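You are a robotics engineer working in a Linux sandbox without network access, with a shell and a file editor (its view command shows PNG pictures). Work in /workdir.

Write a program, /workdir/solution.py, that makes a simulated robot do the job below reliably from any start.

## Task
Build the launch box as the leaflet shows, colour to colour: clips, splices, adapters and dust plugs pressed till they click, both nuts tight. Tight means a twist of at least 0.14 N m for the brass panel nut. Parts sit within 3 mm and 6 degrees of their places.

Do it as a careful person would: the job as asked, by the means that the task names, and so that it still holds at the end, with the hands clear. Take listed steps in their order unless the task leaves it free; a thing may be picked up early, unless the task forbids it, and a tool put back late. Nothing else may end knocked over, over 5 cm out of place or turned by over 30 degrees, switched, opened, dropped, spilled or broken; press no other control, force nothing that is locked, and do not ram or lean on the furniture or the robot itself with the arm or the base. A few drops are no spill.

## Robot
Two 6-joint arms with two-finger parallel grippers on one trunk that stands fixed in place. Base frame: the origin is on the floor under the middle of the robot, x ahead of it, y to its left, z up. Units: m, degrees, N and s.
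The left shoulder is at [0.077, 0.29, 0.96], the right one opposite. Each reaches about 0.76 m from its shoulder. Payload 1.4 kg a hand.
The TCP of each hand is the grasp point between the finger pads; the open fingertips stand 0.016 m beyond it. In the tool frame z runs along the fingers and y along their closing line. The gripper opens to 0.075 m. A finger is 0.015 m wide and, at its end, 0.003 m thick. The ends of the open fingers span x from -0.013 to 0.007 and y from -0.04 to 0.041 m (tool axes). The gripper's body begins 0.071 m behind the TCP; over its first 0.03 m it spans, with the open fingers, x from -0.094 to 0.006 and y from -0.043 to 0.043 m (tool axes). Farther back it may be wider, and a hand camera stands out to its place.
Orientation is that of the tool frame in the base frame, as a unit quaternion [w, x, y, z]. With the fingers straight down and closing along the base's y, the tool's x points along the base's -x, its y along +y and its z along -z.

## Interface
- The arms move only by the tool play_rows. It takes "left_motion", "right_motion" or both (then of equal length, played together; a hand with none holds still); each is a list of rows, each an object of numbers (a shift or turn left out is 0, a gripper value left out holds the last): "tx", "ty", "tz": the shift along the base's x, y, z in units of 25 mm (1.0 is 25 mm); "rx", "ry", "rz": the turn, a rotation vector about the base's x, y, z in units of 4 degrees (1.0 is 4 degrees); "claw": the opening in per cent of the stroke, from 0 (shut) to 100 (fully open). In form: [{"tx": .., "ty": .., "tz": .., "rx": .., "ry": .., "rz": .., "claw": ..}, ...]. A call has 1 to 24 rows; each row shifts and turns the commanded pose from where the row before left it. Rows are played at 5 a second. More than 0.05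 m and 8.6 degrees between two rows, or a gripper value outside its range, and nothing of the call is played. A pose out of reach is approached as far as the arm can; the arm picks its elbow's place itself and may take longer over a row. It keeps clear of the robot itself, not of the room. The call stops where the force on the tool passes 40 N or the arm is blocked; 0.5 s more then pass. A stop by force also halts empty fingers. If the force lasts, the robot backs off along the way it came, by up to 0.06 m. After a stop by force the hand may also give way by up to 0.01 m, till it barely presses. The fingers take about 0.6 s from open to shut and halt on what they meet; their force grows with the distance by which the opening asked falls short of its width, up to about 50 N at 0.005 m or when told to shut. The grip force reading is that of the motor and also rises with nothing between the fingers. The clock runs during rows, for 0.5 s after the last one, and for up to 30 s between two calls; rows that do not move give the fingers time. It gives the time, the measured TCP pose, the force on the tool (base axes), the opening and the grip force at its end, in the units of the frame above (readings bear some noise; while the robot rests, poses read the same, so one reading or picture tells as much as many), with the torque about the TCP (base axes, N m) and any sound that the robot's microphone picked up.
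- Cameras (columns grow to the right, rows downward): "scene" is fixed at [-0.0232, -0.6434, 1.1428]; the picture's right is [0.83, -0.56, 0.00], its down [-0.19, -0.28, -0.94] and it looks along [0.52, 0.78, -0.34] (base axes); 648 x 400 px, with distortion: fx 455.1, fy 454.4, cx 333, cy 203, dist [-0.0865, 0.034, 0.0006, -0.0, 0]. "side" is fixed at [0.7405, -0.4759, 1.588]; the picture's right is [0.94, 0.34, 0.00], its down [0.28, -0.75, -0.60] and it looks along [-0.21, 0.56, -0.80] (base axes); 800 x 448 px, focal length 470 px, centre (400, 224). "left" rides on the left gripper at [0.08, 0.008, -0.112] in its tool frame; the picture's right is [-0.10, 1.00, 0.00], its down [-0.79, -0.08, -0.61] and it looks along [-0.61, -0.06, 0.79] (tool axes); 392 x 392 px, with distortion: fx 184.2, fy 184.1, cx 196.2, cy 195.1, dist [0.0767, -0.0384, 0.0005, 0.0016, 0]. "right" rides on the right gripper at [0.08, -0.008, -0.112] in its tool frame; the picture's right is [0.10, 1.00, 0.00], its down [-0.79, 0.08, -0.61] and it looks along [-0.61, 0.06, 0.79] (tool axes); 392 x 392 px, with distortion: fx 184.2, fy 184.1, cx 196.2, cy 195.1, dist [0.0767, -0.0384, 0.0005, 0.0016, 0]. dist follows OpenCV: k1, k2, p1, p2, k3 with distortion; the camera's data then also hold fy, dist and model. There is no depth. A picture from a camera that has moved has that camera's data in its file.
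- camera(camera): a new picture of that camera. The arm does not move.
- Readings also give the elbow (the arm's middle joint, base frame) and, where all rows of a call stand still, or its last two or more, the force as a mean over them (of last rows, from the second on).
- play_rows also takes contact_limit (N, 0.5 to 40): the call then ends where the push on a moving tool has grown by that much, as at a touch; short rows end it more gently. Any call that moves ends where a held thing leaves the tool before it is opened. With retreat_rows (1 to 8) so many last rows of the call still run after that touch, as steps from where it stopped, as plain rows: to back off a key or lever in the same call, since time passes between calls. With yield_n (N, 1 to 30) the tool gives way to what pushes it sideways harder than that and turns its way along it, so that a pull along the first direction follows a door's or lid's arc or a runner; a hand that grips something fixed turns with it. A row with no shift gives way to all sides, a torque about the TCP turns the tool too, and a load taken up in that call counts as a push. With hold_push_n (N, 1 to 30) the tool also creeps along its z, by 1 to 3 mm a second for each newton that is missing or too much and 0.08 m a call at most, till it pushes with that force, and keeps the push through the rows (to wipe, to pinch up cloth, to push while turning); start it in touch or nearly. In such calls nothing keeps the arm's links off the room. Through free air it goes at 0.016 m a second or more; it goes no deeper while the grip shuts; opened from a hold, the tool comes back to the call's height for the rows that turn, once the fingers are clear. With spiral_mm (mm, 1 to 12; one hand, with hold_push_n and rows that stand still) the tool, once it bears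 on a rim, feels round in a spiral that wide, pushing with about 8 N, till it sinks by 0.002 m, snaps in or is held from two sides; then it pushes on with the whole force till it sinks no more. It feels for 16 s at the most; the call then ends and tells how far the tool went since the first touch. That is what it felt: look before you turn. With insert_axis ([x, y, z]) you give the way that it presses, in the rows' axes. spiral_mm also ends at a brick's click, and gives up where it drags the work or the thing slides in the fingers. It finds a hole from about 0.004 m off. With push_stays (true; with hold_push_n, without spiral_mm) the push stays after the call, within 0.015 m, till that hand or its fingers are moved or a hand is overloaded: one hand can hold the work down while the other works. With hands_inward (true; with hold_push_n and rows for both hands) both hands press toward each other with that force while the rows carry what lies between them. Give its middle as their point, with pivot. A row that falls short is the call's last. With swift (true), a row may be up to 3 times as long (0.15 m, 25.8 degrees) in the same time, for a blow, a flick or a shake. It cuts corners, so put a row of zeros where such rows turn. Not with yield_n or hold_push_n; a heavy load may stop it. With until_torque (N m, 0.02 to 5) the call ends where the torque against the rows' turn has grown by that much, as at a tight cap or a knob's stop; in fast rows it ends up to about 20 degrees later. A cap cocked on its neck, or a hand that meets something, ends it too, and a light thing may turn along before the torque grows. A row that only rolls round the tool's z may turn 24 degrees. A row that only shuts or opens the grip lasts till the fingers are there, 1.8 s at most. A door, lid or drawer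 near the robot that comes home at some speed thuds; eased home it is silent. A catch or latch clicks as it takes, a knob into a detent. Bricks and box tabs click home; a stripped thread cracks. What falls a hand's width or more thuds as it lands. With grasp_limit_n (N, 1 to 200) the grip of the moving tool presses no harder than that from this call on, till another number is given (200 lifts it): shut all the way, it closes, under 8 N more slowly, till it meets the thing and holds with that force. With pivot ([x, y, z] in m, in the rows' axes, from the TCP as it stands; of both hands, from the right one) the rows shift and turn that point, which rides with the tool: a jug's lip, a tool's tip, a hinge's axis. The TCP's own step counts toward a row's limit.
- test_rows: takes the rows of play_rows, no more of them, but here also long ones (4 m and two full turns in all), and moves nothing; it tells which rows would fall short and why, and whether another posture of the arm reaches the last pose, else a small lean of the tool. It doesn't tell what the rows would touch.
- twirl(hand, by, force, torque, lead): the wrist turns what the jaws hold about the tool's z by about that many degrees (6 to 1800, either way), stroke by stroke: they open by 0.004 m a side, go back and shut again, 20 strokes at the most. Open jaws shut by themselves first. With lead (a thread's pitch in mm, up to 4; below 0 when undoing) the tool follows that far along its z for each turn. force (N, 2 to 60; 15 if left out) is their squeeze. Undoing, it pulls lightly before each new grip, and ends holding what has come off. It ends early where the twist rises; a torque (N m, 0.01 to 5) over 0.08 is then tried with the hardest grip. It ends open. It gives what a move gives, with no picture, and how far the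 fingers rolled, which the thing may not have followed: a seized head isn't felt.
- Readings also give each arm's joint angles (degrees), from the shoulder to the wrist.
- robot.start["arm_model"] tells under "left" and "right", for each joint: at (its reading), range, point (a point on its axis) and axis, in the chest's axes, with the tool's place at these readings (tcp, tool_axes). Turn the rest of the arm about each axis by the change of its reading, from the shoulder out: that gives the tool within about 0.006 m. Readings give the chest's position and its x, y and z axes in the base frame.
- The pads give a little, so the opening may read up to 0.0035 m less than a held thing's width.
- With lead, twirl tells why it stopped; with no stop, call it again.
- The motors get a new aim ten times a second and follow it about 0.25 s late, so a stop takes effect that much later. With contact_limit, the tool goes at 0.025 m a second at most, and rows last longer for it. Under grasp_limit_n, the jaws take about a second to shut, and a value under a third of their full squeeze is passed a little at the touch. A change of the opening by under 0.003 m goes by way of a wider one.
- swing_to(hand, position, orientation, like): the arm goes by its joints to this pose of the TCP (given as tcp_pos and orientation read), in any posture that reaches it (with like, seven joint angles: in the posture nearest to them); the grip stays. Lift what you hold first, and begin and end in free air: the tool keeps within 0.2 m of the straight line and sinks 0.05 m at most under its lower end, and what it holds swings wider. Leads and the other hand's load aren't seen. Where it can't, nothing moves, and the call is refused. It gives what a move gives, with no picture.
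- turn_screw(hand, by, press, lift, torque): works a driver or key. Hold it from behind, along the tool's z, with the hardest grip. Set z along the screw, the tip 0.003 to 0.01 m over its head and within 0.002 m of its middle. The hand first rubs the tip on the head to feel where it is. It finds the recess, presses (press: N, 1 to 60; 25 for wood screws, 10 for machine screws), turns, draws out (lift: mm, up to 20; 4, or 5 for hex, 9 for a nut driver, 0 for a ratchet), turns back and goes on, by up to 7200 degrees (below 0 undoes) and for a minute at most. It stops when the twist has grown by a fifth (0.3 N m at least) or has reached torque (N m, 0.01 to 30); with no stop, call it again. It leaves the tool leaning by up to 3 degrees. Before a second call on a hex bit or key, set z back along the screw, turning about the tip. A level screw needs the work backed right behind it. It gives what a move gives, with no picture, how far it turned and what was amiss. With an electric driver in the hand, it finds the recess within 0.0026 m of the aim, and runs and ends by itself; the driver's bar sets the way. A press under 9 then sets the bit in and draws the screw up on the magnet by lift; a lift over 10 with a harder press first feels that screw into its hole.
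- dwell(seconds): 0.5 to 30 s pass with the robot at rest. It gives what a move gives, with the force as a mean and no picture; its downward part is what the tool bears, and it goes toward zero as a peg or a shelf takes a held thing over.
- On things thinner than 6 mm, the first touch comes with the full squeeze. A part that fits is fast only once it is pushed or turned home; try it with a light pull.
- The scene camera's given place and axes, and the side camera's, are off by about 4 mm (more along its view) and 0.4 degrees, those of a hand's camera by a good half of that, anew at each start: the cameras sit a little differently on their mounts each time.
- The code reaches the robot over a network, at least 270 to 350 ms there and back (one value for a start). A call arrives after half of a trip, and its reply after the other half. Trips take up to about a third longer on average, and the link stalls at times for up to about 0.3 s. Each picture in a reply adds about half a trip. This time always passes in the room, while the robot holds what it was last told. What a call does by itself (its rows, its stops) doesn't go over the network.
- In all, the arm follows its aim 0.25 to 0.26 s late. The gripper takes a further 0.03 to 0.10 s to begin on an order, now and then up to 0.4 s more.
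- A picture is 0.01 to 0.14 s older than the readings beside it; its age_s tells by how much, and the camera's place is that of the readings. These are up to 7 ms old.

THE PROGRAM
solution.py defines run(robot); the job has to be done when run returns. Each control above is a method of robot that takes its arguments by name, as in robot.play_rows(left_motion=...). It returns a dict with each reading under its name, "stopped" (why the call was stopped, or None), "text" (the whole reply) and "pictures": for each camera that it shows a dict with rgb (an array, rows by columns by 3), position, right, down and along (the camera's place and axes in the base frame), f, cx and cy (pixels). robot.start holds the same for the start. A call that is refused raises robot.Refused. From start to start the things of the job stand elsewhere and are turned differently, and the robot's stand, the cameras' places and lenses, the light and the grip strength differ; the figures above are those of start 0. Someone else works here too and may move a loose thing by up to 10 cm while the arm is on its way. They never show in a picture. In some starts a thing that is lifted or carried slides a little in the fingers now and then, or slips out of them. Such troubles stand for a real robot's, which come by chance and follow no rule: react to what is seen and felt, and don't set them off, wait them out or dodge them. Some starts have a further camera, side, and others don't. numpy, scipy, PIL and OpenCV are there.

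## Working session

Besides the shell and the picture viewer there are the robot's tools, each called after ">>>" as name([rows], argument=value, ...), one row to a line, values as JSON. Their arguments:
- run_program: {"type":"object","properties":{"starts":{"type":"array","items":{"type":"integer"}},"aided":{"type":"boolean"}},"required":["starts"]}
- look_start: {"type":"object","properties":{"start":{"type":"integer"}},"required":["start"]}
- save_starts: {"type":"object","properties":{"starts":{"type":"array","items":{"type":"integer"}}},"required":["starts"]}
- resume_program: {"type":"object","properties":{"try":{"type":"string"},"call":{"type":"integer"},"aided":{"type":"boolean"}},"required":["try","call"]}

Start 0 reads:
time: 0.0
left_tcp_pos: [0.3033, 0.1376, 1.0196]
left_orientation: [-0.001, 0.001, 1.0, -0.005]
left_force: [1.0, 1.0, 0.0]
left_torque: [0.01, -0.02, -0.05]
left_grip_width: 0.075
left_grip_force: 0.0
left_joint angles: [29.3, 13.3, 0.0, 80.7, 85.8, 89.6, 29.1]
left_elbow: [0.1302, 0.261, 1.2171]
right_tcp_pos: [0.3144, -0.1083, 0.9682]
right_orientation: [0.0, -0.003, 1.0, 0.005]
right_force: [-0.4, -0.5, 0.7]
right_torque: [0.0, 0.01, 0.0]
right_grip_width: 0.075
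right_grip_force: 0.1
right_joint angles: [32.5, 17.8, 0.0, 86.5, 75.3, 89.5, 32.2]
right_elbow: [0.145, -0.246, 1.2111]
chest position: [-0.0001, 0.0001, 0.96]
chest axes: [[1.0, 0.0, 0.0], [0.0, 1.0, 0.0], [0.0, 0.0, 1.0]]
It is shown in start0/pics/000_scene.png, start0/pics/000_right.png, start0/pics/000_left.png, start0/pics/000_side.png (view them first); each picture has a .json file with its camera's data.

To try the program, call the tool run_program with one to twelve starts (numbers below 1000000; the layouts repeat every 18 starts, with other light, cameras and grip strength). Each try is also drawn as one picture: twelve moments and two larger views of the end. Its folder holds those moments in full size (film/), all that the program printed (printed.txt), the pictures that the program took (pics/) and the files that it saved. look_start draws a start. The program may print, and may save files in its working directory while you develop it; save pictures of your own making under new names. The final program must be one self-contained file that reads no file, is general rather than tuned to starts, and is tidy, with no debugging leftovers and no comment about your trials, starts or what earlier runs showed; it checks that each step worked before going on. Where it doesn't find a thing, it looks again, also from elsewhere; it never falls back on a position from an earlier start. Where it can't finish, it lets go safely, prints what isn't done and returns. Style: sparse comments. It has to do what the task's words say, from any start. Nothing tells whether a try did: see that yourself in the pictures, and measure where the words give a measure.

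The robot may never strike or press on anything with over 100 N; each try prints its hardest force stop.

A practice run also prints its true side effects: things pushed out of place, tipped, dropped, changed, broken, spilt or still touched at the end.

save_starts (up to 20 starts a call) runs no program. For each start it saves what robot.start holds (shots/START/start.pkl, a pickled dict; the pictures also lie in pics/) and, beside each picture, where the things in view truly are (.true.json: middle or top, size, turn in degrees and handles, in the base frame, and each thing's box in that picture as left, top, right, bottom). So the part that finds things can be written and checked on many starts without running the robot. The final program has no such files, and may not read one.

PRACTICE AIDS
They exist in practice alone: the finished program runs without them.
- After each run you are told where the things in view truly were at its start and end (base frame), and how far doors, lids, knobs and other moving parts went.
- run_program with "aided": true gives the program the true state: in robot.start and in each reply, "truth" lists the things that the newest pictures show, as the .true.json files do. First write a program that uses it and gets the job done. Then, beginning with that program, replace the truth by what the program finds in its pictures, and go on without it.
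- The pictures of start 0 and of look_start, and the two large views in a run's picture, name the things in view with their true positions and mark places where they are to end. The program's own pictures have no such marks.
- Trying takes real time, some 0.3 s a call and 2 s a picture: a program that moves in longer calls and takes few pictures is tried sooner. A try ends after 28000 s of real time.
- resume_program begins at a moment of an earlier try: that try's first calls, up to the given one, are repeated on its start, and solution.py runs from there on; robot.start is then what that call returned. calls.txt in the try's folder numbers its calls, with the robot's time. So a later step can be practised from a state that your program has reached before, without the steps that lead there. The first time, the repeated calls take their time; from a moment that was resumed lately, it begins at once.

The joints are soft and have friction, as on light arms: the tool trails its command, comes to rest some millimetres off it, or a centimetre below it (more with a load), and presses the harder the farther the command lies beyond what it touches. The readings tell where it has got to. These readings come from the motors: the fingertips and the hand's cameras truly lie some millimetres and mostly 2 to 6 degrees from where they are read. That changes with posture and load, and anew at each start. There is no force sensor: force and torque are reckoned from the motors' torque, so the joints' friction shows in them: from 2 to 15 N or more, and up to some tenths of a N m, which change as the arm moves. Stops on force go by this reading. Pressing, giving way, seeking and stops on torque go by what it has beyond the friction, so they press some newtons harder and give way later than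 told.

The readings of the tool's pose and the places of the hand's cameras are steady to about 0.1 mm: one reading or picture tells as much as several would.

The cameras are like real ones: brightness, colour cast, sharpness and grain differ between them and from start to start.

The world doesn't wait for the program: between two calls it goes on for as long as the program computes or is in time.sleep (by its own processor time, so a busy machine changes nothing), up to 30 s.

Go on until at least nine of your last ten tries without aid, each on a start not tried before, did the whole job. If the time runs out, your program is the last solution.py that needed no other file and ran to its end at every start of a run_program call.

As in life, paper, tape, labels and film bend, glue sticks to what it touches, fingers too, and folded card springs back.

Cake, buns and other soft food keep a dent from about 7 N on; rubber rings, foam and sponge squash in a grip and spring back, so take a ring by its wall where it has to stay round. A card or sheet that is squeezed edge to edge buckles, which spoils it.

```bash
cd /workdir; ls -laR . | head -60; nproc; free -g; python3 -V; pip list 2>/dev/null | head -80
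```

```text
.:
total 16
drwxr-xr-x  4 agent agent 4096 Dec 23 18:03 .
drwxr-xr-x 22 root  root  4096 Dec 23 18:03 ..
drwxr-xr-x  2 agent agent 4096 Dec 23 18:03 pics
drwxr-xr-x  3 agent agent 4096 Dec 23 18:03 start0

./pics:
total 8
drwxr-xr-x 2 agent agent 4096 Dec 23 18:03 .
drwxr-xr-x 4 agent agent 4096 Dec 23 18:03 ..

./start0:
total 12
drwxr-xr-x 3 agent agent 4096 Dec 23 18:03 .
drwxr-xr-x 4 agent agent 4096 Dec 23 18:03 ..
drwxr-xr-x 2 agent agent 4096 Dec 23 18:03 pics

./start0/pics:
total 1328
drwxr-xr-x 2 agent agent   4096 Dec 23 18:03 .
drwxr-xr-x 3 agent agent   4096 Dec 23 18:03 ..
-rw-r--r-- 1 agent agent    276 Jan  1  1970 000_left.json
-rw-r--r-- 1 agent agent 209256 Jan  1  1970 000_left.png
-rw-r--r-- 1 agent agent    276 Jan  1  1970 000_right.json
-rw-r--r-- 1 agent agent 241576 Jan  1  1970 000_right.png
-rw-r--r-- 1 agent agent    271 Jan  1  1970 000_scene.json
-rw-r--r-- 1 agent agent 352661 Jan  1  1970 000_scene.png
-rw-r--r-- 1 agent agent    195 Jan  1  1970 000_side.json
-rw-r--r-- 1 agent agent 520495 Jan  1  1970 000_side.png
2
               total        used        free      shared  buff/cache   available
Mem:               3           0           3           0           0           3
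Swap:              0           0           0
Python 3.13.15
```

View /workdir/start0/pics/000_scene.png

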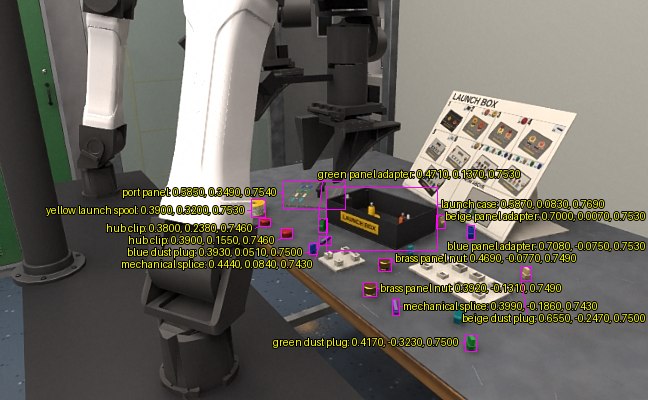

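View /workdir/start0/pics/000_right.png

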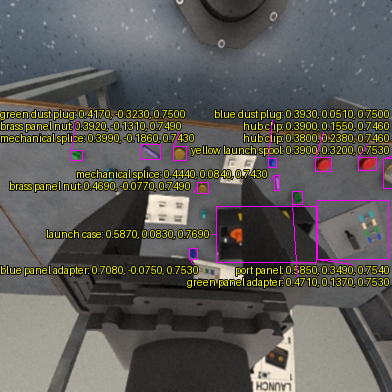

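View /workdir/start0/pics/000_left.png

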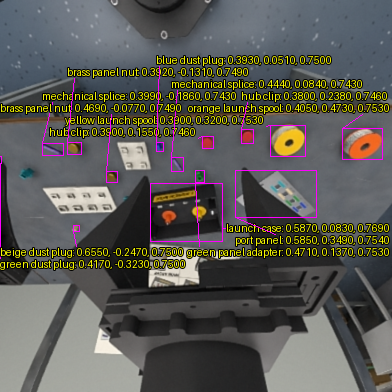

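View /workdir/start0/pics/000_side.png

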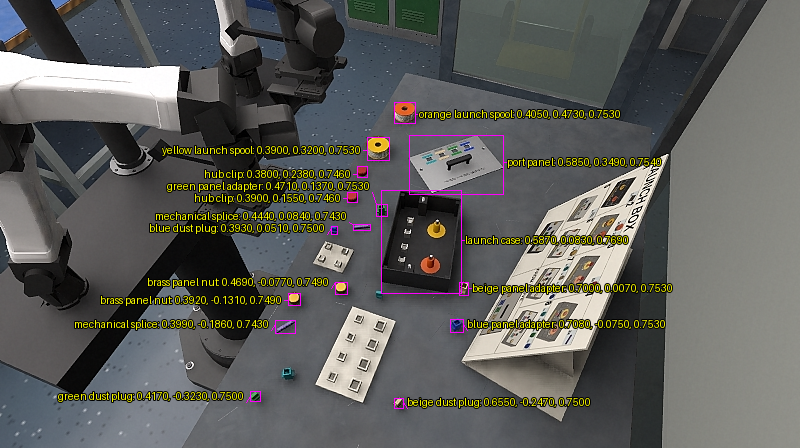

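>>> save_starts(starts=[0,1,2,3,4,5,6,7,8,9,10,11,12,13,14,15,16,17])

```text
shots/0: start.pkl, pics/000_scene.true.json, pics/000_right.true.json, pics/000_left.true.json, pics/000_side.true.json
shots/1: start.pkl, pics/000_scene.true.json, pics/000_right.true.json, pics/000_left.true.json, pics/000_side.true.json
shots/2: start.pkl, pics/000_scene.true.json, pics/000_right.true.json, pics/000_left.true.json, pics/000_side.true.json
shots/3: start.pkl, pics/000_scene.true.json, pics/000_right.true.json, pics/000_left.true.json, pics/000_side.true.json
shots/4: start.pkl, pics/000_scene.true.json, pics/000_right.true.json, pics/000_left.true.json, pics/000_side.true.json
shots/5: start.pkl, pics/000_scene.true.json, pics/000_right.true.json, pics/000_left.true.json, pics/000_side.true.json
shots/6: start.pkl, pics/000_scene.true.json, pics/000_right.true.json, pics/000_left.true.json, pics/000_side.true.json
shots/7: start.pkl, pics/000_scene.true.json, pics/000_right.true.json, pics/000_left.true.json, pics/000_side.true.json
shots/8: start.pkl, pics/000_scene.true.json, pics/000_right.true.json, pics/000_left.true.json, pics/000_side.true.json
shots/9: start.pkl, pics/000_scene.true.json, pics/000_right.true.json, pics/000_left.true.json, pics/000_side.true.json
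shots/10: start.pkl, pics/000_scene.true.json, pics/000_right.true.json, pics/000_left.true.json, pics/000_side.true.json
shots/11: start.pkl, pics/000_scene.true.json, pics/000_right.true.json, pics/000_left.true.json, pics/000_side.true.json
shots/12: start.pkl, pics/000_scene.true.json, pics/000_right.true.json, pics/000_left.true.json, pics/000_side.true.json
shots/13: start.pkl, pics/000_scene.true.json, pics/000_right.true.json, pics/000_left.true.json, pics/000_side.true.json
shots/14: start.pkl, pics/000_scene.true.json, pics/000_right.true.json, pics/000_left.true.json, pics/000_side.true.json
shots/15: start.pkl, pics/000_scene.true.json, pics/000_right.true.json, pics/000_left.true.json, pics/000_side.true.json
shots/16: start.pkl, pics/000_scene.true.json, pics/000_right.true.json, pics/000_left.true.json, pics/000_side.true.json
shots/17: start.pkl, pics/000_scene.true.json, pics/000_right.true.json, pics/000_left.true.json, pics/000_side.true.json
```

```bash
cd /workdir; ls shots/0 shots/0/pics; python3 -m json.tool shots/0/pics/000_side.true.json --compact | fold -w 220; python3 -c "
import pickle
d=pickle.load(open('shots/0/start.pkl','rb'))
for k,v in d.items():
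    if k=='pictures':
        for c,p in v.items(): print(c,{a:(b if a!='rgb' else b.shape) for a,b in p.items()})
    else: print(k,v)
"
```

```text
shots/0:
pics
start.pkl

shots/0/pics:
000_left.json
000_left.png
000_left.true.json
000_right.json
000_right.png
000_right.true.json
000_scene.json
000_scene.png
000_scene.true.json
000_side.json
000_side.png
000_side.true.json
{"time_s":0.0,"things":[{"name":"launch case","centre":[0.587,0.083,0.769],"size":[0.206,0.136,0.058],"yaw":-80.0,"tilt":0,"foot_top_z":[0.74,0.798],"box":[381,190,461,293]},{"name":"yellow launch spool","centre":[0.39,0
.32,0.753],"size":[0.056,0.056,0.026],"yaw":154.0,"tilt":0,"foot_top_z":[0.74,0.766],"box":[367,137,389,160]},{"name":"orange launch spool","centre":[0.405,0.473,0.753],"size":[0.056,0.056,0.026],"yaw":-49.0,"tilt":0,"fo
ot_top_z":[0.74,0.766],"box":[394,102,415,123]},{"name":"port panel","centre":[0.585,0.349,0.754],"size":[0.198,0.128,0.029],"yaw":-135.0,"tilt":0,"foot_top_z":[0.74,0.769],"box":[409,135,503,194]},{"name":"hub clip","ce
ntre":[0.38,0.238,0.746],"size":[0.024,0.024,0.012],"yaw":68.0,"tilt":0,"foot_top_z":[0.74,0.752],"box":[357,166,367,177]},{"name":"hub clip","centre":[0.39,0.155,0.746],"size":[0.024,0.024,0.012],"yaw":-101.0,"tilt":0,"
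foot_top_z":[0.74,0.752],"box":[347,192,357,202]},{"name":"mechanical splice","centre":[0.399,-0.186,0.743],"size":[0.038,0.006,0.007],"yaw":56.0,"tilt":0,"foot_top_z":[0.74,0.747],"box":[275,320,295,333]},{"name":"mecha
nical splice","centre":[0.444,0.084,0.743],"size":[0.038,0.006,0.007],"yaw":27.0,"tilt":0,"foot_top_z":[0.74,0.747],"box":[353,224,370,230]},{"name":"brass panel nut","centre":[0.469,-0.077,0.749],"size":[0.022,0.022,0.0
18],"yaw":-30.0,"tilt":0,"foot_top_z":[0.74,0.758],"box":[335,282,347,294]},{"name":"brass panel nut","centre":[0.392,-0.131,0.749],"size":[0.022,0.022,0.018],"yaw":-114.0,"tilt":0,"foot_top_z":[0.74,0.758],"box":[288,29
3,300,305]},{"name":"blue panel adapter","centre":[0.708,-0.075,0.753],"size":[0.022,0.011,0.026],"yaw":51.0,"tilt":0,"foot_top_z":[0.74,0.766],"box":[450,319,463,332]},{"name":"blue dust plug","centre":[0.393,0.051,0.75
],"size":[0.013,0.011,0.021],"yaw":-171.0,"tilt":0,"foot_top_z":[0.74,0.761],"box":[331,226,337,234]},{"name":"green panel adapter","centre":[0.471,0.137,0.753],"size":[0.022,0.011,0.026],"yaw":31.0,"tilt":0,"foot_top_z"
:[0.74,0.766],"box":[376,204,387,216]},{"name":"green dust plug","centre":[0.417,-0.323,0.75],"size":[0.013,0.011,0.021],"yaw":64.0,"tilt":0,"foot_top_z":[0.74,0.761],"box":[250,391,260,401]},{"name":"beige panel adapter
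","centre":[0.7,0.007,0.753],"size":[0.022,0.011,0.026],"yaw":86.0,"tilt":0,"foot_top_z":[0.74,0.766],"box":[459,282,468,295]},{"name":"beige dust plug","centre":[0.655,-0.247,0.75],"size":[0.013,0.011,0.021],"yaw":67.0,
"tilt":0,"foot_top_z":[0.74,0.761],"box":[394,398,403,408]}]}
stopped None
text time: 0.0
left_tcp_pos: [0.3033, 0.1376, 1.0196]
left_orientation: [-0.001, 0.001, 1.0, -0.005]
left_force: [1.0, 1.0, 0.0]
left_torque: [0.01, -0.02, -0.05]
left_grip_width: 0.075
left_grip_force: 0.0
left_joint angles: [29.3, 13.3, 0.0, 80.7, 85.8, 89.6, 29.1]
left_elbow: [0.1302, 0.261, 1.2171]
right_tcp_pos: [0.3144, -0.1083, 0.9682]
right_orientation: [0.0, -0.003, 1.0, 0.005]
right_force: [-0.4, -0.5, 0.7]
right_torque: [0.0, 0.01, 0.0]
right_grip_width: 0.075
right_grip_force: 0.1
right_joint angles: [32.5, 17.8, 0.0, 86.5, 75.3, 89.5, 32.2]
right_elbow: [0.145, -0.246, 1.2111]
chest position: [-0.0001, 0.0001, 0.96]
chest axes: [[1.0, 0.0, 0.0], [0.0, 1.0, 0.0], [0.0, 0.0, 1.0]]
time 0.0
left_tcp_pos [0.3033, 0.1376, 1.0196]
left_orientation [-0.001, 0.001, 1.0, -0.005]
left_force [1.0, 1.0, 0.0]
left_torque [0.01, -0.02, -0.05]
left_grip_width 0.075
left_grip_force 0.0
left_joint angles [29.3, 13.3, 0.0, 80.7, 85.8, 89.6, 29.1]
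left_elbow [0.1302, 0.261, 1.2171]
right_tcp_pos [0.3144, -0.1083, 0.9682]
right_orientation [0.0, -0.003, 1.0, 0.005]
right_force [-0.4, -0.5, 0.7]
right_torque [0.0, 0.01, 0.0]
right_grip_width 0.075
right_grip_force 0.1
right_joint angles [32.5, 17.8, 0.0, 86.5, 75.3, 89.5, 32.2]
right_elbow [0.145, -0.246, 1.2111]
chest position [-0.0001, 0.0001, 0.96]
chest axes [[1.0, 0.0, 0.0], [0.0, 1.0, 0.0], [0.0, 0.0, 1.0]]
scene {'position': array([-0.0232, -0.6434,  1.1428]), 'right': array([ 0.8315, -0.5555,  0.    ]), 'down': array([-0.19  , -0.2844, -0.9397]), 'along': array([ 0.522 ,  0.7814, -0.342 ]), 'f': 455.1, 'cx': 333.0, 'cy': 203.0, 'fy': 454.4, 'dist': array([-0.0865,  0.034 ,  0.0006, -0.    ,  0.    ]), 'model': 'radial', 'age_s': 0.101, 'rgb': (400, 648, 3)}
right {'position': array([ 0.2347, -0.1177,  1.0803]), 'right': array([-0.101 ,  0.9948,  0.0107]), 'down': array([0.7863, 0.0733, 0.6135]), 'along': array([ 0.6096,  0.0704, -0.7896]), 'f': 184.2, 'cx': 196.2, 'cy': 195.1, 'fy': 184.1, 'dist': array([ 0.0767, -0.0384,  0.0005,  0.0016,  0.    ]), 'model': 'radial', 'age_s': 0.044, 'rgb': (392, 392, 3)}
left {'position': array([0.2239, 0.1469, 1.1319]), 'right': array([ 0.1008,  0.9948, -0.0081]), 'down': array([ 0.7873, -0.0747,  0.612 ]), 'along': array([ 0.6082, -0.068 , -0.7908]), 'f': 184.2, 'cx': 196.2, 'cy': 195.1, 'fy': 184.1, 'dist': array([ 0.0767, -0.0384,  0.0005,  0.0016,  0.    ]), 'model': 'radial', 'age_s': 0.026, 'rgb': (392, 392, 3)}
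side {'position': array([ 0.7405, -0.4759,  1.588 ]), 'right': array([0.939 , 0.3439, 0.    ]), 'down': array([ 0.2756, -0.7526, -0.598 ]), 'along': array([-0.2057,  0.5616, -0.8015]), 'f': 470.0, 'cx': 400.0, 'cy': 224.0, 'age_s': 0.086, 'rgb': (448, 800, 3)}
arm_model {'left': {'at': [29.25, 13.3, 0.0, 80.71, 85.82, 89.56, 29.1], 'range': [[-148.0, 173.0], [-88.0, 118.0], [0.0, 0.0], [2.0, 175.0], [-88.0, 88.0], [2.0, 178.0], [-118.0, 118.0]], 'point': [[0.06, 0.3, -0.0409], [0.0774, 0.2902, 0.0], [0.0774, 0.2902, 0.0], [0.1304, 0.2605, 0.2569], [0.3473, 0.139, 0.2996], [0.382, 0.1197, 0.2257], [0.3475, 0.1387, 0.1903]], 'axis': [[0.0, 0.0, -1.0], [0.4886, 0.8725, 0.0], [0.0, 0.0, 0.0], [0.4886, 0.8725, 0.0], [0.4886, 0.8725, 0.0], [0.8725, -0.4886, 0.0029], [0.0013, 0.0082, 1.0]], 'slides': [False, False, False, False, False, False, False], 'tcp': [0.3033, 0.1377, 0.0594], 'tool_axes': [[-1.0, 0.0026, 0.0012], [0.0026, 1.0, -0.0082], [-0.0013, -0.0082, -1.0]]}, 'right': {'at': [32.52, 17.84, 0.0, 86.53, 75.29, 89.49, 32.25], 'range': [[-148.0, 173.0], [-88.0, 118.0], [0.0, 0.0], [2.0, 175.0], [-88.0, 88.0], [2.0, 178.0], [-118.0, 118.0]], 'point': [[0.06, -0.3, -0.0409], [0.0769, -0.2892, 0.0], [0.0769, -0.2892, 0.0], [0.145, -0.2458, 0.2513], [0.3577, -0.1102, 0.2486], [0.3914, -0.0887, 0.1749], [0.3581, -0.1096, 0.1393]], 'axis': [[0.0, 0.0, 1.0], [-0.5375, 0.8433, 0.0], [0.0, 0.0, 0.0], [-0.5375, 0.8433, 0.0], [-0.5375, 0.8433, 0.0], [-0.8432, -0.5375, -0.006], [0.0002, 0.0107, -0.9999]], 'slides': [False, False, False, False, False, False, False], 'tcp': [0.3142, -0.1084, 0.0083], 'tool_axes': [[-1.0, -0.0047, -0.0003], [-0.0047, 0.9999, 0.0107], [0.0002, 0.0107, -0.9999]]}}
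```

>>> look_start(start=1)

```text
time: 0.0
left_tcp_pos: [0.2989, 0.1478, 1.0078]
left_orientation: [-0.001, 0.0, 1.0, -0.002]
left_force: [0.3, 1.0, -0.8]
left_torque: [0.0, -0.01, -0.02]
left_grip_width: 0.0749
left_grip_force: 0.0
left_joint angles: [28.1, 11.0, 0.0, 86.2, 82.8, 89.7, 28.1]
left_elbow: [0.1219, 0.267, 1.2191]
right_tcp_pos: [0.2584, -0.0908, 1.0096]
right_orientation: [0.003, -0.002, 1.0, -0.001]
right_force: [-0.3, -0.2, 0.2]
right_torque: [-0.03, -0.06, 0.03]
right_grip_width: 0.0749
right_grip_force: 0.1
right_joint angles: [41.0, 10.6, 0.0, 86.1, 83.0, 90.3, 40.8]
right_elbow: [0.1119, -0.2548, 1.2189]
chest position: [-0.0001, -0.0001, 0.9599]
chest axes: [[1.0, 0.0, 0.0], [0.0, 1.0, 0.0], [0.0, 0.0, 1.0]]
pictures: runs/002_start1/pics/000_scene.png, runs/002_start1/pics/000_right.png, runs/002_start1/pics/000_left.png, runs/002_start1/pics/000_side.png
```

```bash
cd /workdir; mkdir -p tmp; python3 -c "
import cv2,numpy as np
def crop(f,x0,y0,x1,y1,s,o):
    im=cv2.imread(f)[y0:y1,x0:x1]
    cv2.imwrite(o,cv2.resize(im,None,fx=s,fy=s,interpolation=cv2.INTER_CUBIC))
crop('shots/0/pics/000_scene.png',390,70,600,250,6,'tmp/a.png')
crop('shots/0/pics/000_side.png',230,90,530,430,4,'tmp/b.png')
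"
```

```text
(no output)
```

View /workdir/tmp/a.png

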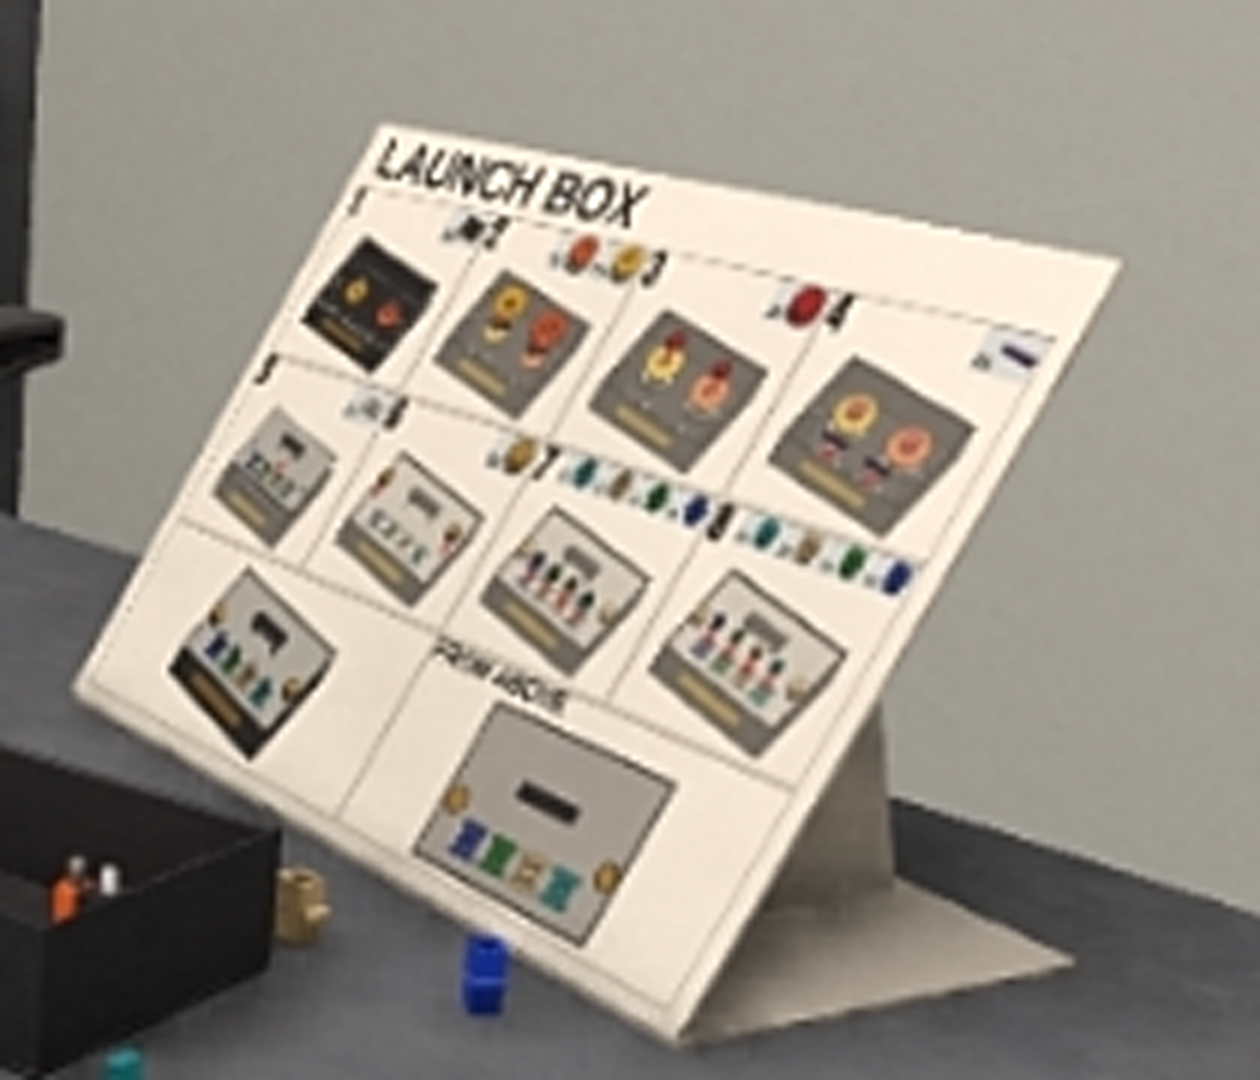

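View /workdir/tmp/b.png

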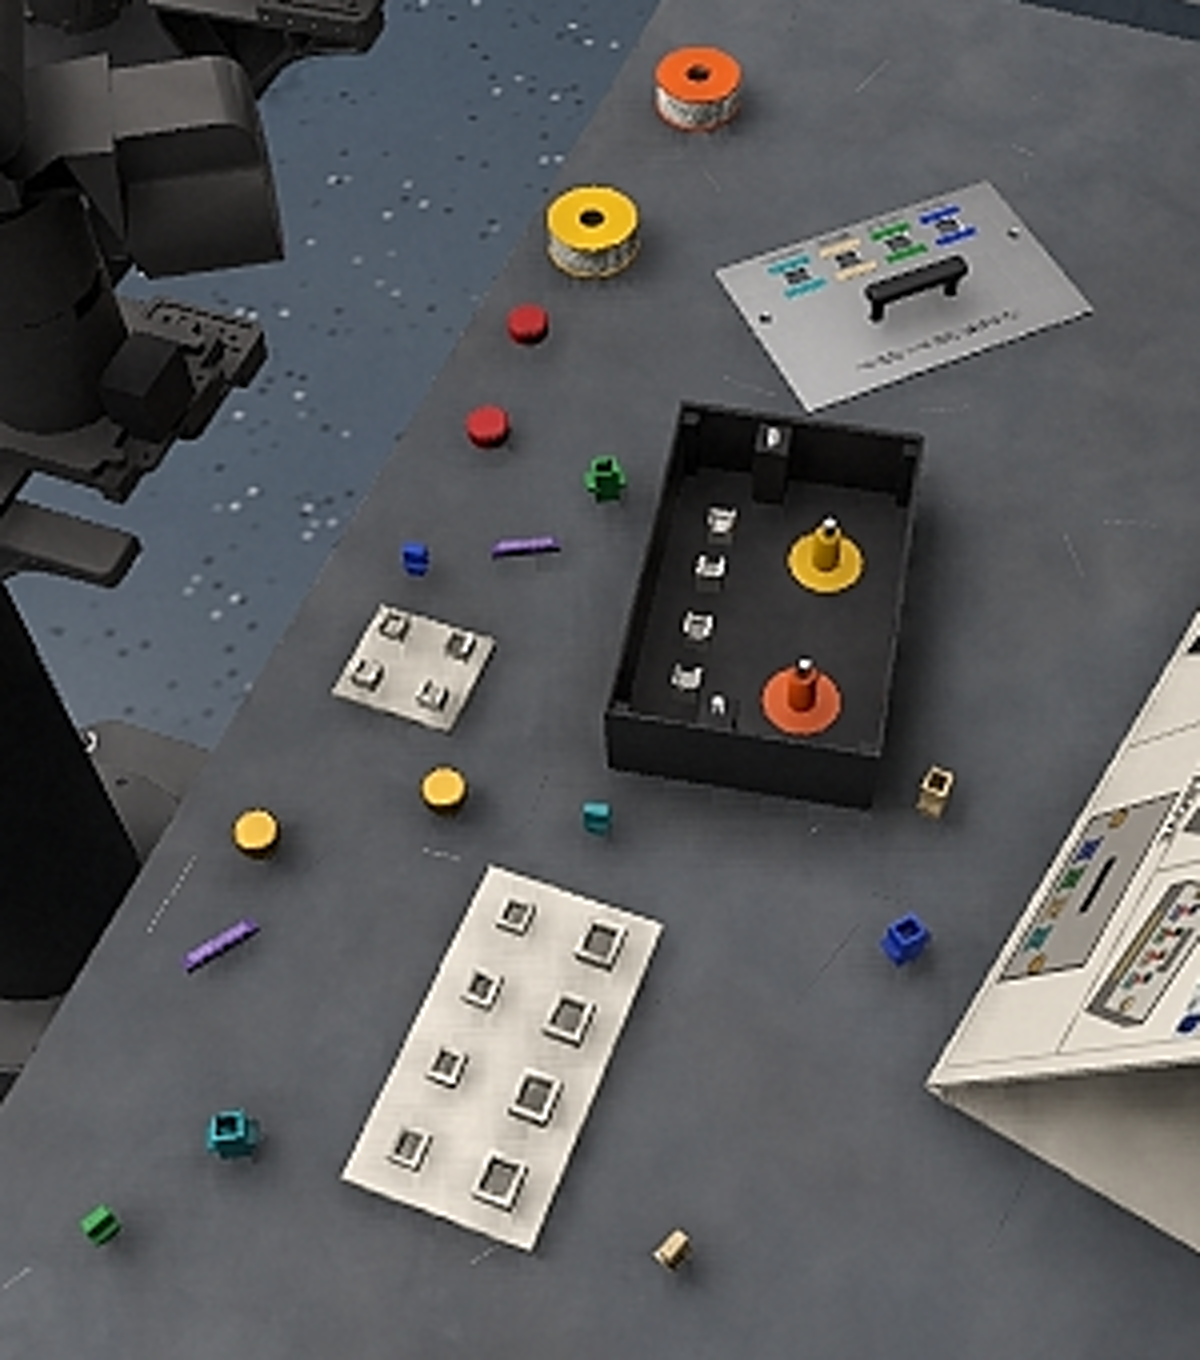

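```bash
cd /workdir; cat > tmp/truth.py <<'E'
import json,glob,sys
def truth(s):
    out=[]
    for f in sorted(glob.glob(f'/workdir/shots/{s}/pics/*.true.json')):
        for t in json.load(open(f))['things']:
            if not any(o['name']==t['name'] and o['centre']==t['centre'] for o in out): out.append(t)
    return out
if __name__=='__main__':
    for s in range(18):
        T=truth(s)
        print('START',s,len(T))
        for t in sorted(T,key=lambda t:t['name']):
            print('   ',t['name'],t['centre'],t['size'],t['yaw'],t['tilt'],{k:v for k,v in t.items() if k not in('name','centre','size','yaw','tilt','box','foot_top_z')})
E
python3 tmp/truth.py | head -130
python3 -c "
import cv2,numpy as np
ims=[cv2.imread(f'shots/{s}/pics/000_side.png') for s in range(18)]
for k in range(3):
    g=np.vstack([np.hstack(ims[6*k+2*r:6*k+2*r+2]) for r in range(3)])
    cv2.imwrite(f'tmp/side{k}.png',g)
ims=[cv2.imread(f'shots/{s}/pics/000_scene.png') for s in range(18)]
print([i.shape for i in ims])
"
```

```text
START 0 16
    beige dust plug [0.655, -0.247, 0.75] [0.013, 0.011, 0.021] 67.0 0 {}
    beige panel adapter [0.7, 0.007, 0.753] [0.022, 0.011, 0.026] 86.0 0 {}
    blue dust plug [0.393, 0.051, 0.75] [0.013, 0.011, 0.021] -171.0 0 {}
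    blue panel adapter [0.708, -0.075, 0.753] [0.022, 0.011, 0.026] 51.0 0 {}
    brass panel nut [0.469, -0.077, 0.749] [0.022, 0.022, 0.018] -30.0 0 {}
    brass panel nut [0.392, -0.131, 0.749] [0.022, 0.022, 0.018] -114.0 0 {}
    green dust plug [0.417, -0.323, 0.75] [0.013, 0.011, 0.021] 64.0 0 {}
    green panel adapter [0.471, 0.137, 0.753] [0.022, 0.011, 0.026] 31.0 0 {}
    hub clip [0.38, 0.238, 0.746] [0.024, 0.024, 0.012] 68.0 0 {}
    hub clip [0.39, 0.155, 0.746] [0.024, 0.024, 0.012] -101.0 0 {}
    launch case [0.587, 0.083, 0.769] [0.206, 0.136, 0.058] -80.0 0 {}
    mechanical splice [0.399, -0.186, 0.743] [0.038, 0.006, 0.007] 56.0 0 {}
    mechanical splice [0.444, 0.084, 0.743] [0.038, 0.006, 0.007] 27.0 0 {}
    orange launch spool [0.405, 0.473, 0.753] [0.056, 0.056, 0.026] -49.0 0 {}
    port panel [0.585, 0.349, 0.754] [0.198, 0.128, 0.029] -135.0 0 {}
    yellow launch spool [0.39, 0.32, 0.753] [0.056, 0.056, 0.026] 154.0 0 {}
START 1 16
    beige dust plug [0.412, -0.292, 0.75] [0.013, 0.011, 0.021] -34.0 0 {}
    beige panel adapter [0.674, -0.019, 0.753] [0.022, 0.011, 0.026] -133.0 0 {}
    blue dust plug [0.426, -0.163, 0.756] [0.013, 0.011, 0.021] 89.0 0 {}
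    blue panel adapter [0.593, -0.229, 0.753] [0.022, 0.011, 0.026] 48.0 0 {}
    brass panel nut [0.406, 0.138, 0.749] [0.022, 0.022, 0.018] 123.0 0 {}
    brass panel nut [0.668, -0.1, 0.749] [0.022, 0.022, 0.018] -178.0 0 {}
    green dust plug [0.32, -0.119, 0.75] [0.013, 0.011, 0.021] 140.0 0 {}
    green panel adapter [0.606, -0.058, 0.753] [0.022, 0.011, 0.026] 171.0 0 {}
    hub clip [0.428, 0.423, 0.746] [0.024, 0.024, 0.012] 132.0 0 {}
    hub clip [0.41, -0.25, 0.746] [0.024, 0.024, 0.012] 173.0 0 {}
    launch case [0.562, 0.121, 0.769] [0.206, 0.136, 0.058] 5.0 0 {}
    mechanical splice [0.339, -0.022, 0.743] [0.038, 0.006, 0.007] -53.0 0 {}
    mechanical splice [0.369, -0.16, 0.743] [0.038, 0.006, 0.007] 84.0 0 {}
    orange launch spool [0.362, 0.275, 0.753] [0.056, 0.056, 0.026] -56.0 0 {}
    port panel [0.527, 0.296, 0.754] [0.198, 0.128, 0.029] -176.0 0 {}
    yellow launch spool [0.547, 0.462, 0.753] [0.056, 0.056, 0.026] -111.0 0 {}
START 2 16
    beige dust plug [0.395, -0.366, 0.75] [0.013, 0.011, 0.021] 57.0 0 {}
    beige panel adapter [0.365, -0.244, 0.753] [0.022, 0.011, 0.026] 136.0 0 {}
    blue dust plug [0.637, -0.216, 0.75] [0.013, 0.011, 0.021] -139.0 0 {}
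    blue panel adapter [0.392, -0.319, 0.753] [0.022, 0.011, 0.026] 72.0 0 {}
    brass panel nut [0.615, -0.097, 0.749] [0.022, 0.022, 0.018] 140.0 0 {}
    brass panel nut [0.407, -0.187, 0.749] [0.022, 0.022, 0.018] -49.0 0 {}
    green dust plug [0.428, -0.139, 0.75] [0.013, 0.011, 0.021] 100.0 0 {}
    green panel adapter [0.505, -0.396, 0.753] [0.022, 0.011, 0.026] 102.0 0 {}
    hub clip [0.395, 0.039, 0.746] [0.024, 0.024, 0.012] -119.0 0 {}
    hub clip [0.325, 0.111, 0.746] [0.024, 0.024, 0.012] -178.0 0 {}
    launch case [0.551, 0.071, 0.769] [0.206, 0.136, 0.058] 2.0 0 {}
    mechanical splice [0.429, -0.042, 0.743] [0.038, 0.006, 0.007] -83.0 0 {}
    mechanical splice [0.535, -0.051, 0.743] [0.038, 0.006, 0.007] -159.0 0 {}
    orange launch spool [0.39, 0.122, 0.753] [0.056, 0.056, 0.026] 104.0 0 {}
    port panel [0.535, 0.314, 0.754] [0.198, 0.128, 0.029] -94.0 0 {}
    yellow launch spool [0.404, 0.229, 0.753] [0.056, 0.056, 0.026] 57.0 0 {}
START 3 16
    beige dust plug [0.684, -0.201, 0.75] [0.013, 0.011, 0.021] 123.0 0 {}
    beige panel adapter [0.572, -0.12, 0.753] [0.022, 0.011, 0.026] 78.0 0 {}
    blue dust plug [0.354, -0.186, 0.75] [0.013, 0.011, 0.021] -177.0 0 {}
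    blue panel adapter [0.406, -0.225, 0.753] [0.022, 0.011, 0.026] -90.0 0 {}
    brass panel nut [0.393, 0.094, 0.749] [0.022, 0.022, 0.018] -73.0 0 {}
    brass panel nut [0.404, -0.323, 0.749] [0.022, 0.022, 0.018] 6.0 0 {}
    green dust plug [0.437, -0.01, 0.75] [0.013, 0.011, 0.021] 157.0 0 {}
    green panel adapter [0.337, -0.125, 0.753] [0.022, 0.011, 0.026] 77.0 0 {}
    hub clip [0.585, -0.029, 0.746] [0.024, 0.024, 0.012] 170.0 0 {}
    hub clip [0.343, 0.261, 0.746] [0.024, 0.024, 0.012] 174.0 0 {}
    launch case [0.561, 0.094, 0.769] [0.206, 0.136, 0.058] -8.0 0 {}
    mechanical splice [0.56, -0.343, 0.743] [0.038, 0.006, 0.007] 131.0 0 {}
    mechanical splice [0.626, -0.041, 0.743] [0.038, 0.006, 0.007] 123.0 0 {}
    orange launch spool [0.425, 0.232, 0.753] [0.056, 0.056, 0.026] 128.0 0 {}
    port panel [0.578, 0.399, 0.754] [0.198, 0.128, 0.029] -66.0 0 {}
    yellow launch spool [0.335, 0.336, 0.753] [0.056, 0.056, 0.026] 124.0 0 {}
START 4 16
    beige dust plug [0.55, -0.063, 0.757] [0.013, 0.011, 0.021] 100.0 43 {}
    beige panel adapter [0.503, -0.209, 0.753] [0.022, 0.011, 0.026] 62.0 0 {}
    blue dust plug [0.345, 0.002, 0.75] [0.013, 0.011, 0.021] 23.0 0 {}
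    blue panel adapter [0.431, -0.207, 0.753] [0.022, 0.011, 0.026] -176.0 0 {}
    brass panel nut [0.394, -0.005, 0.749] [0.022, 0.022, 0.018] -80.0 0 {}
    brass panel nut [0.651, -0.174, 0.749] [0.022, 0.022, 0.018] -45.0 0 {}
    green dust plug [0.689, -0.179, 0.75] [0.013, 0.011, 0.021] -97.0 0 {}
    green panel adapter [0.439, -0.164, 0.753] [0.022, 0.011, 0.026] -172.0 0 {}
    hub clip [0.35, 0.426, 0.746] [0.024, 0.024, 0.012] 37.0 0 {}
    hub clip [0.37, -0.058, 0.746] [0.024, 0.024, 0.012] 74.0 0 {}
    launch case [0.533, 0.164, 0.769] [0.206, 0.136, 0.058] 64.0 0 {}
    mechanical splice [0.363, 0.256, 0.743] [0.038, 0.006, 0.007] 145.0 0 {}
    mechanical splice [0.436, -0.042, 0.743] [0.038, 0.006, 0.007] -73.0 0 {}
    orange launch spool [0.388, 0.345, 0.753] [0.056, 0.056, 0.026] -89.0 0 {}
    port panel [0.582, 0.413, 0.754] [0.198, 0.128, 0.029] -159.0 0 {}
    yellow launch spool [0.41, 0.503, 0.753] [0.056, 0.056, 0.026] -47.0 0 {}
START 5 16
    beige dust plug [0.642, -0.14, 0.75] [0.013, 0.011, 0.021] 150.0 0 {}
    beige panel adapter [0.462, -0.086, 0.753] [0.022, 0.011, 0.026] 160.0 0 {}
    blue dust plug [0.443, -0.198, 0.75] [0.013, 0.011, 0.021] -178.0 0 {}
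    blue panel adapter [0.656, -0.041, 0.753] [0.022, 0.011, 0.026] 132.0 0 {}
    brass panel nut [0.396, -0.272, 0.749] [0.022, 0.022, 0.018] 100.0 0 {}
    brass panel nut [0.657, -0.241, 0.749] [0.022, 0.022, 0.018] -27.0 0 {}
    green dust plug [0.392, -0.064, 0.75] [0.013, 0.011, 0.021] 75.0 0 {}
    green panel adapter [0.469, -0.044, 0.753] [0.022, 0.011, 0.026] 18.0 0 {}
    hub clip [0.368, -0.023, 0.746] [0.024, 0.024, 0.012] 45.0 0 {}
    hub clip [0.406, 0.267, 0.746] [0.024, 0.024, 0.012] -17.0 0 {}
    launch case [0.546, 0.114, 0.769] [0.206, 0.136, 0.058] -89.0 0 {}
    mechanical splice [0.492, -0.155, 0.743] [0.038, 0.006, 0.007] -85.0 0 {}
    mechanical splice [0.654, 0.294, 0.743] [0.038, 0.006, 0.007] -112.0 0 {}
    orange launch spool [0.396, 0.193, 0.753] [0.056, 0.056, 0.026] -174.0 0 {}
    port panel [0.577, 0.442, 0.754] [0.198, 0.128, 0.029] -139.0 0 {}
    yellow launch spool [0.397, 0.496, 0.753] [0.056, 0.056, 0.026] -15.0 0 {}
START 6 16
    beige dust plug [0.372, 0.211, 0.75] [0.013, 0.011, 0.021] 62.0 0 {}
    beige panel adapter [0.464, 0.024, 0.746] [0.022, 0.011, 0.026] 17.0 89 {}
    blue dust plug [0.385, -0.119, 0.75] [0.013, 0.011, 0.021] 8.0 0 {}
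    blue panel adapter [0.696, -0.118, 0.753] [0.022, 0.011, 0.026] -169.0 0 {}
    brass panel nut [0.487, -0.242, 0.749] [0.022, 0.022, 0.018] 100.0 0 {}
    brass panel nut [0.407, -0.211, 0.749] [0.022, 0.022, 0.018] 87.0 0 {}
    green dust plug [0.618, -0.115, 0.75] [0.013, 0.011, 0.021] -58.0 0 {}
    green panel adapter [0.377, 0.266, 0.753] [0.022, 0.011, 0.026] 35.0 0 {}
    hub clip [0.685, 0.11, 0.746] [0.024, 0.024, 0.012] -69.0 0 {}
    hub clip [0.417, 0.207, 0.746] [0.024, 0.024, 0.012] 55.0 0 {}
    launch case [0.545, 0.181, 0.769] [0.206, 0.136, 0.058] -86.0 0 {}
    mechanical splice [0.694, 0.185, 0.743] [0.038, 0.006, 0.007] -67.0 0 {}
    mechanical splice [0.446, -0.02, 0.756] [0.038, 0.006, 0.007] 1.0 0 {}
    orange launch spool [0.448, 0.339, 0.753] [0.056, 0.056, 0.026] -12.0 0 {}
    port panel [0.61, 0.435, 0.754] [0.198, 0.128, 0.029] 67.0 0 {}
    yellow launch spool [0.436, 0.499, 0.753] [0.056, 0.056, 0.026] -42.0 0 {}
START 7 16
    beige dust plug [0.61, 0.331, 0.75] [0.013, 0.011, 0.021] -160.0 0 {}
    beige panel adapter [0.613, -0.105, 0.753] [0.022, 0.011, 0.026] 135.0 0 {}
    blue dust plug [0.684, 0.073, 0.75] [0.013, 0.011, 0.021] 165.0 0 {}
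    blue panel adapter [0.369, -0.024, 0.753] [0.022, 0.011, 0.026] -95.0 0 {}
    brass panel nut [0.4, -0.072, 0.749] [0.022, 0.022, 0.018] -35.0 0 {}
    brass panel nut [0.407, -0.172, 0.749] [0.022, 0.022, 0.018] -106.0 0 {}
    green dust plug [0.507, 0.057, 0.75] [0.013, 0.011, 0.021] 160.0 0 {}
    green panel adapter [0.368, 0.065, 0.753] [0.022, 0.011, 0.026] -82.0 0 {}
    hub clip [0.363, 0.256, 0.746] [0.024, 0.024, 0.012] 40.0 0 {}
    hub clip [0.664, 0.217, 0.746] [0.024, 0.024, 0.012] 31.0 0 {}
[(400, 648, 3), (400, 648, 3), (400, 648, 3), (400, 648, 3), (400, 648, 3), (400, 648, 3), (400, 648, 3), (400, 648, 3), (400, 648, 3), (400, 648, 3), (400, 648, 3), (400, 648, 3), (400, 648, 3), (400, 648, 3), (400, 648, 3), (400, 648, 3), (400, 648, 3), (400, 648, 3)]
```

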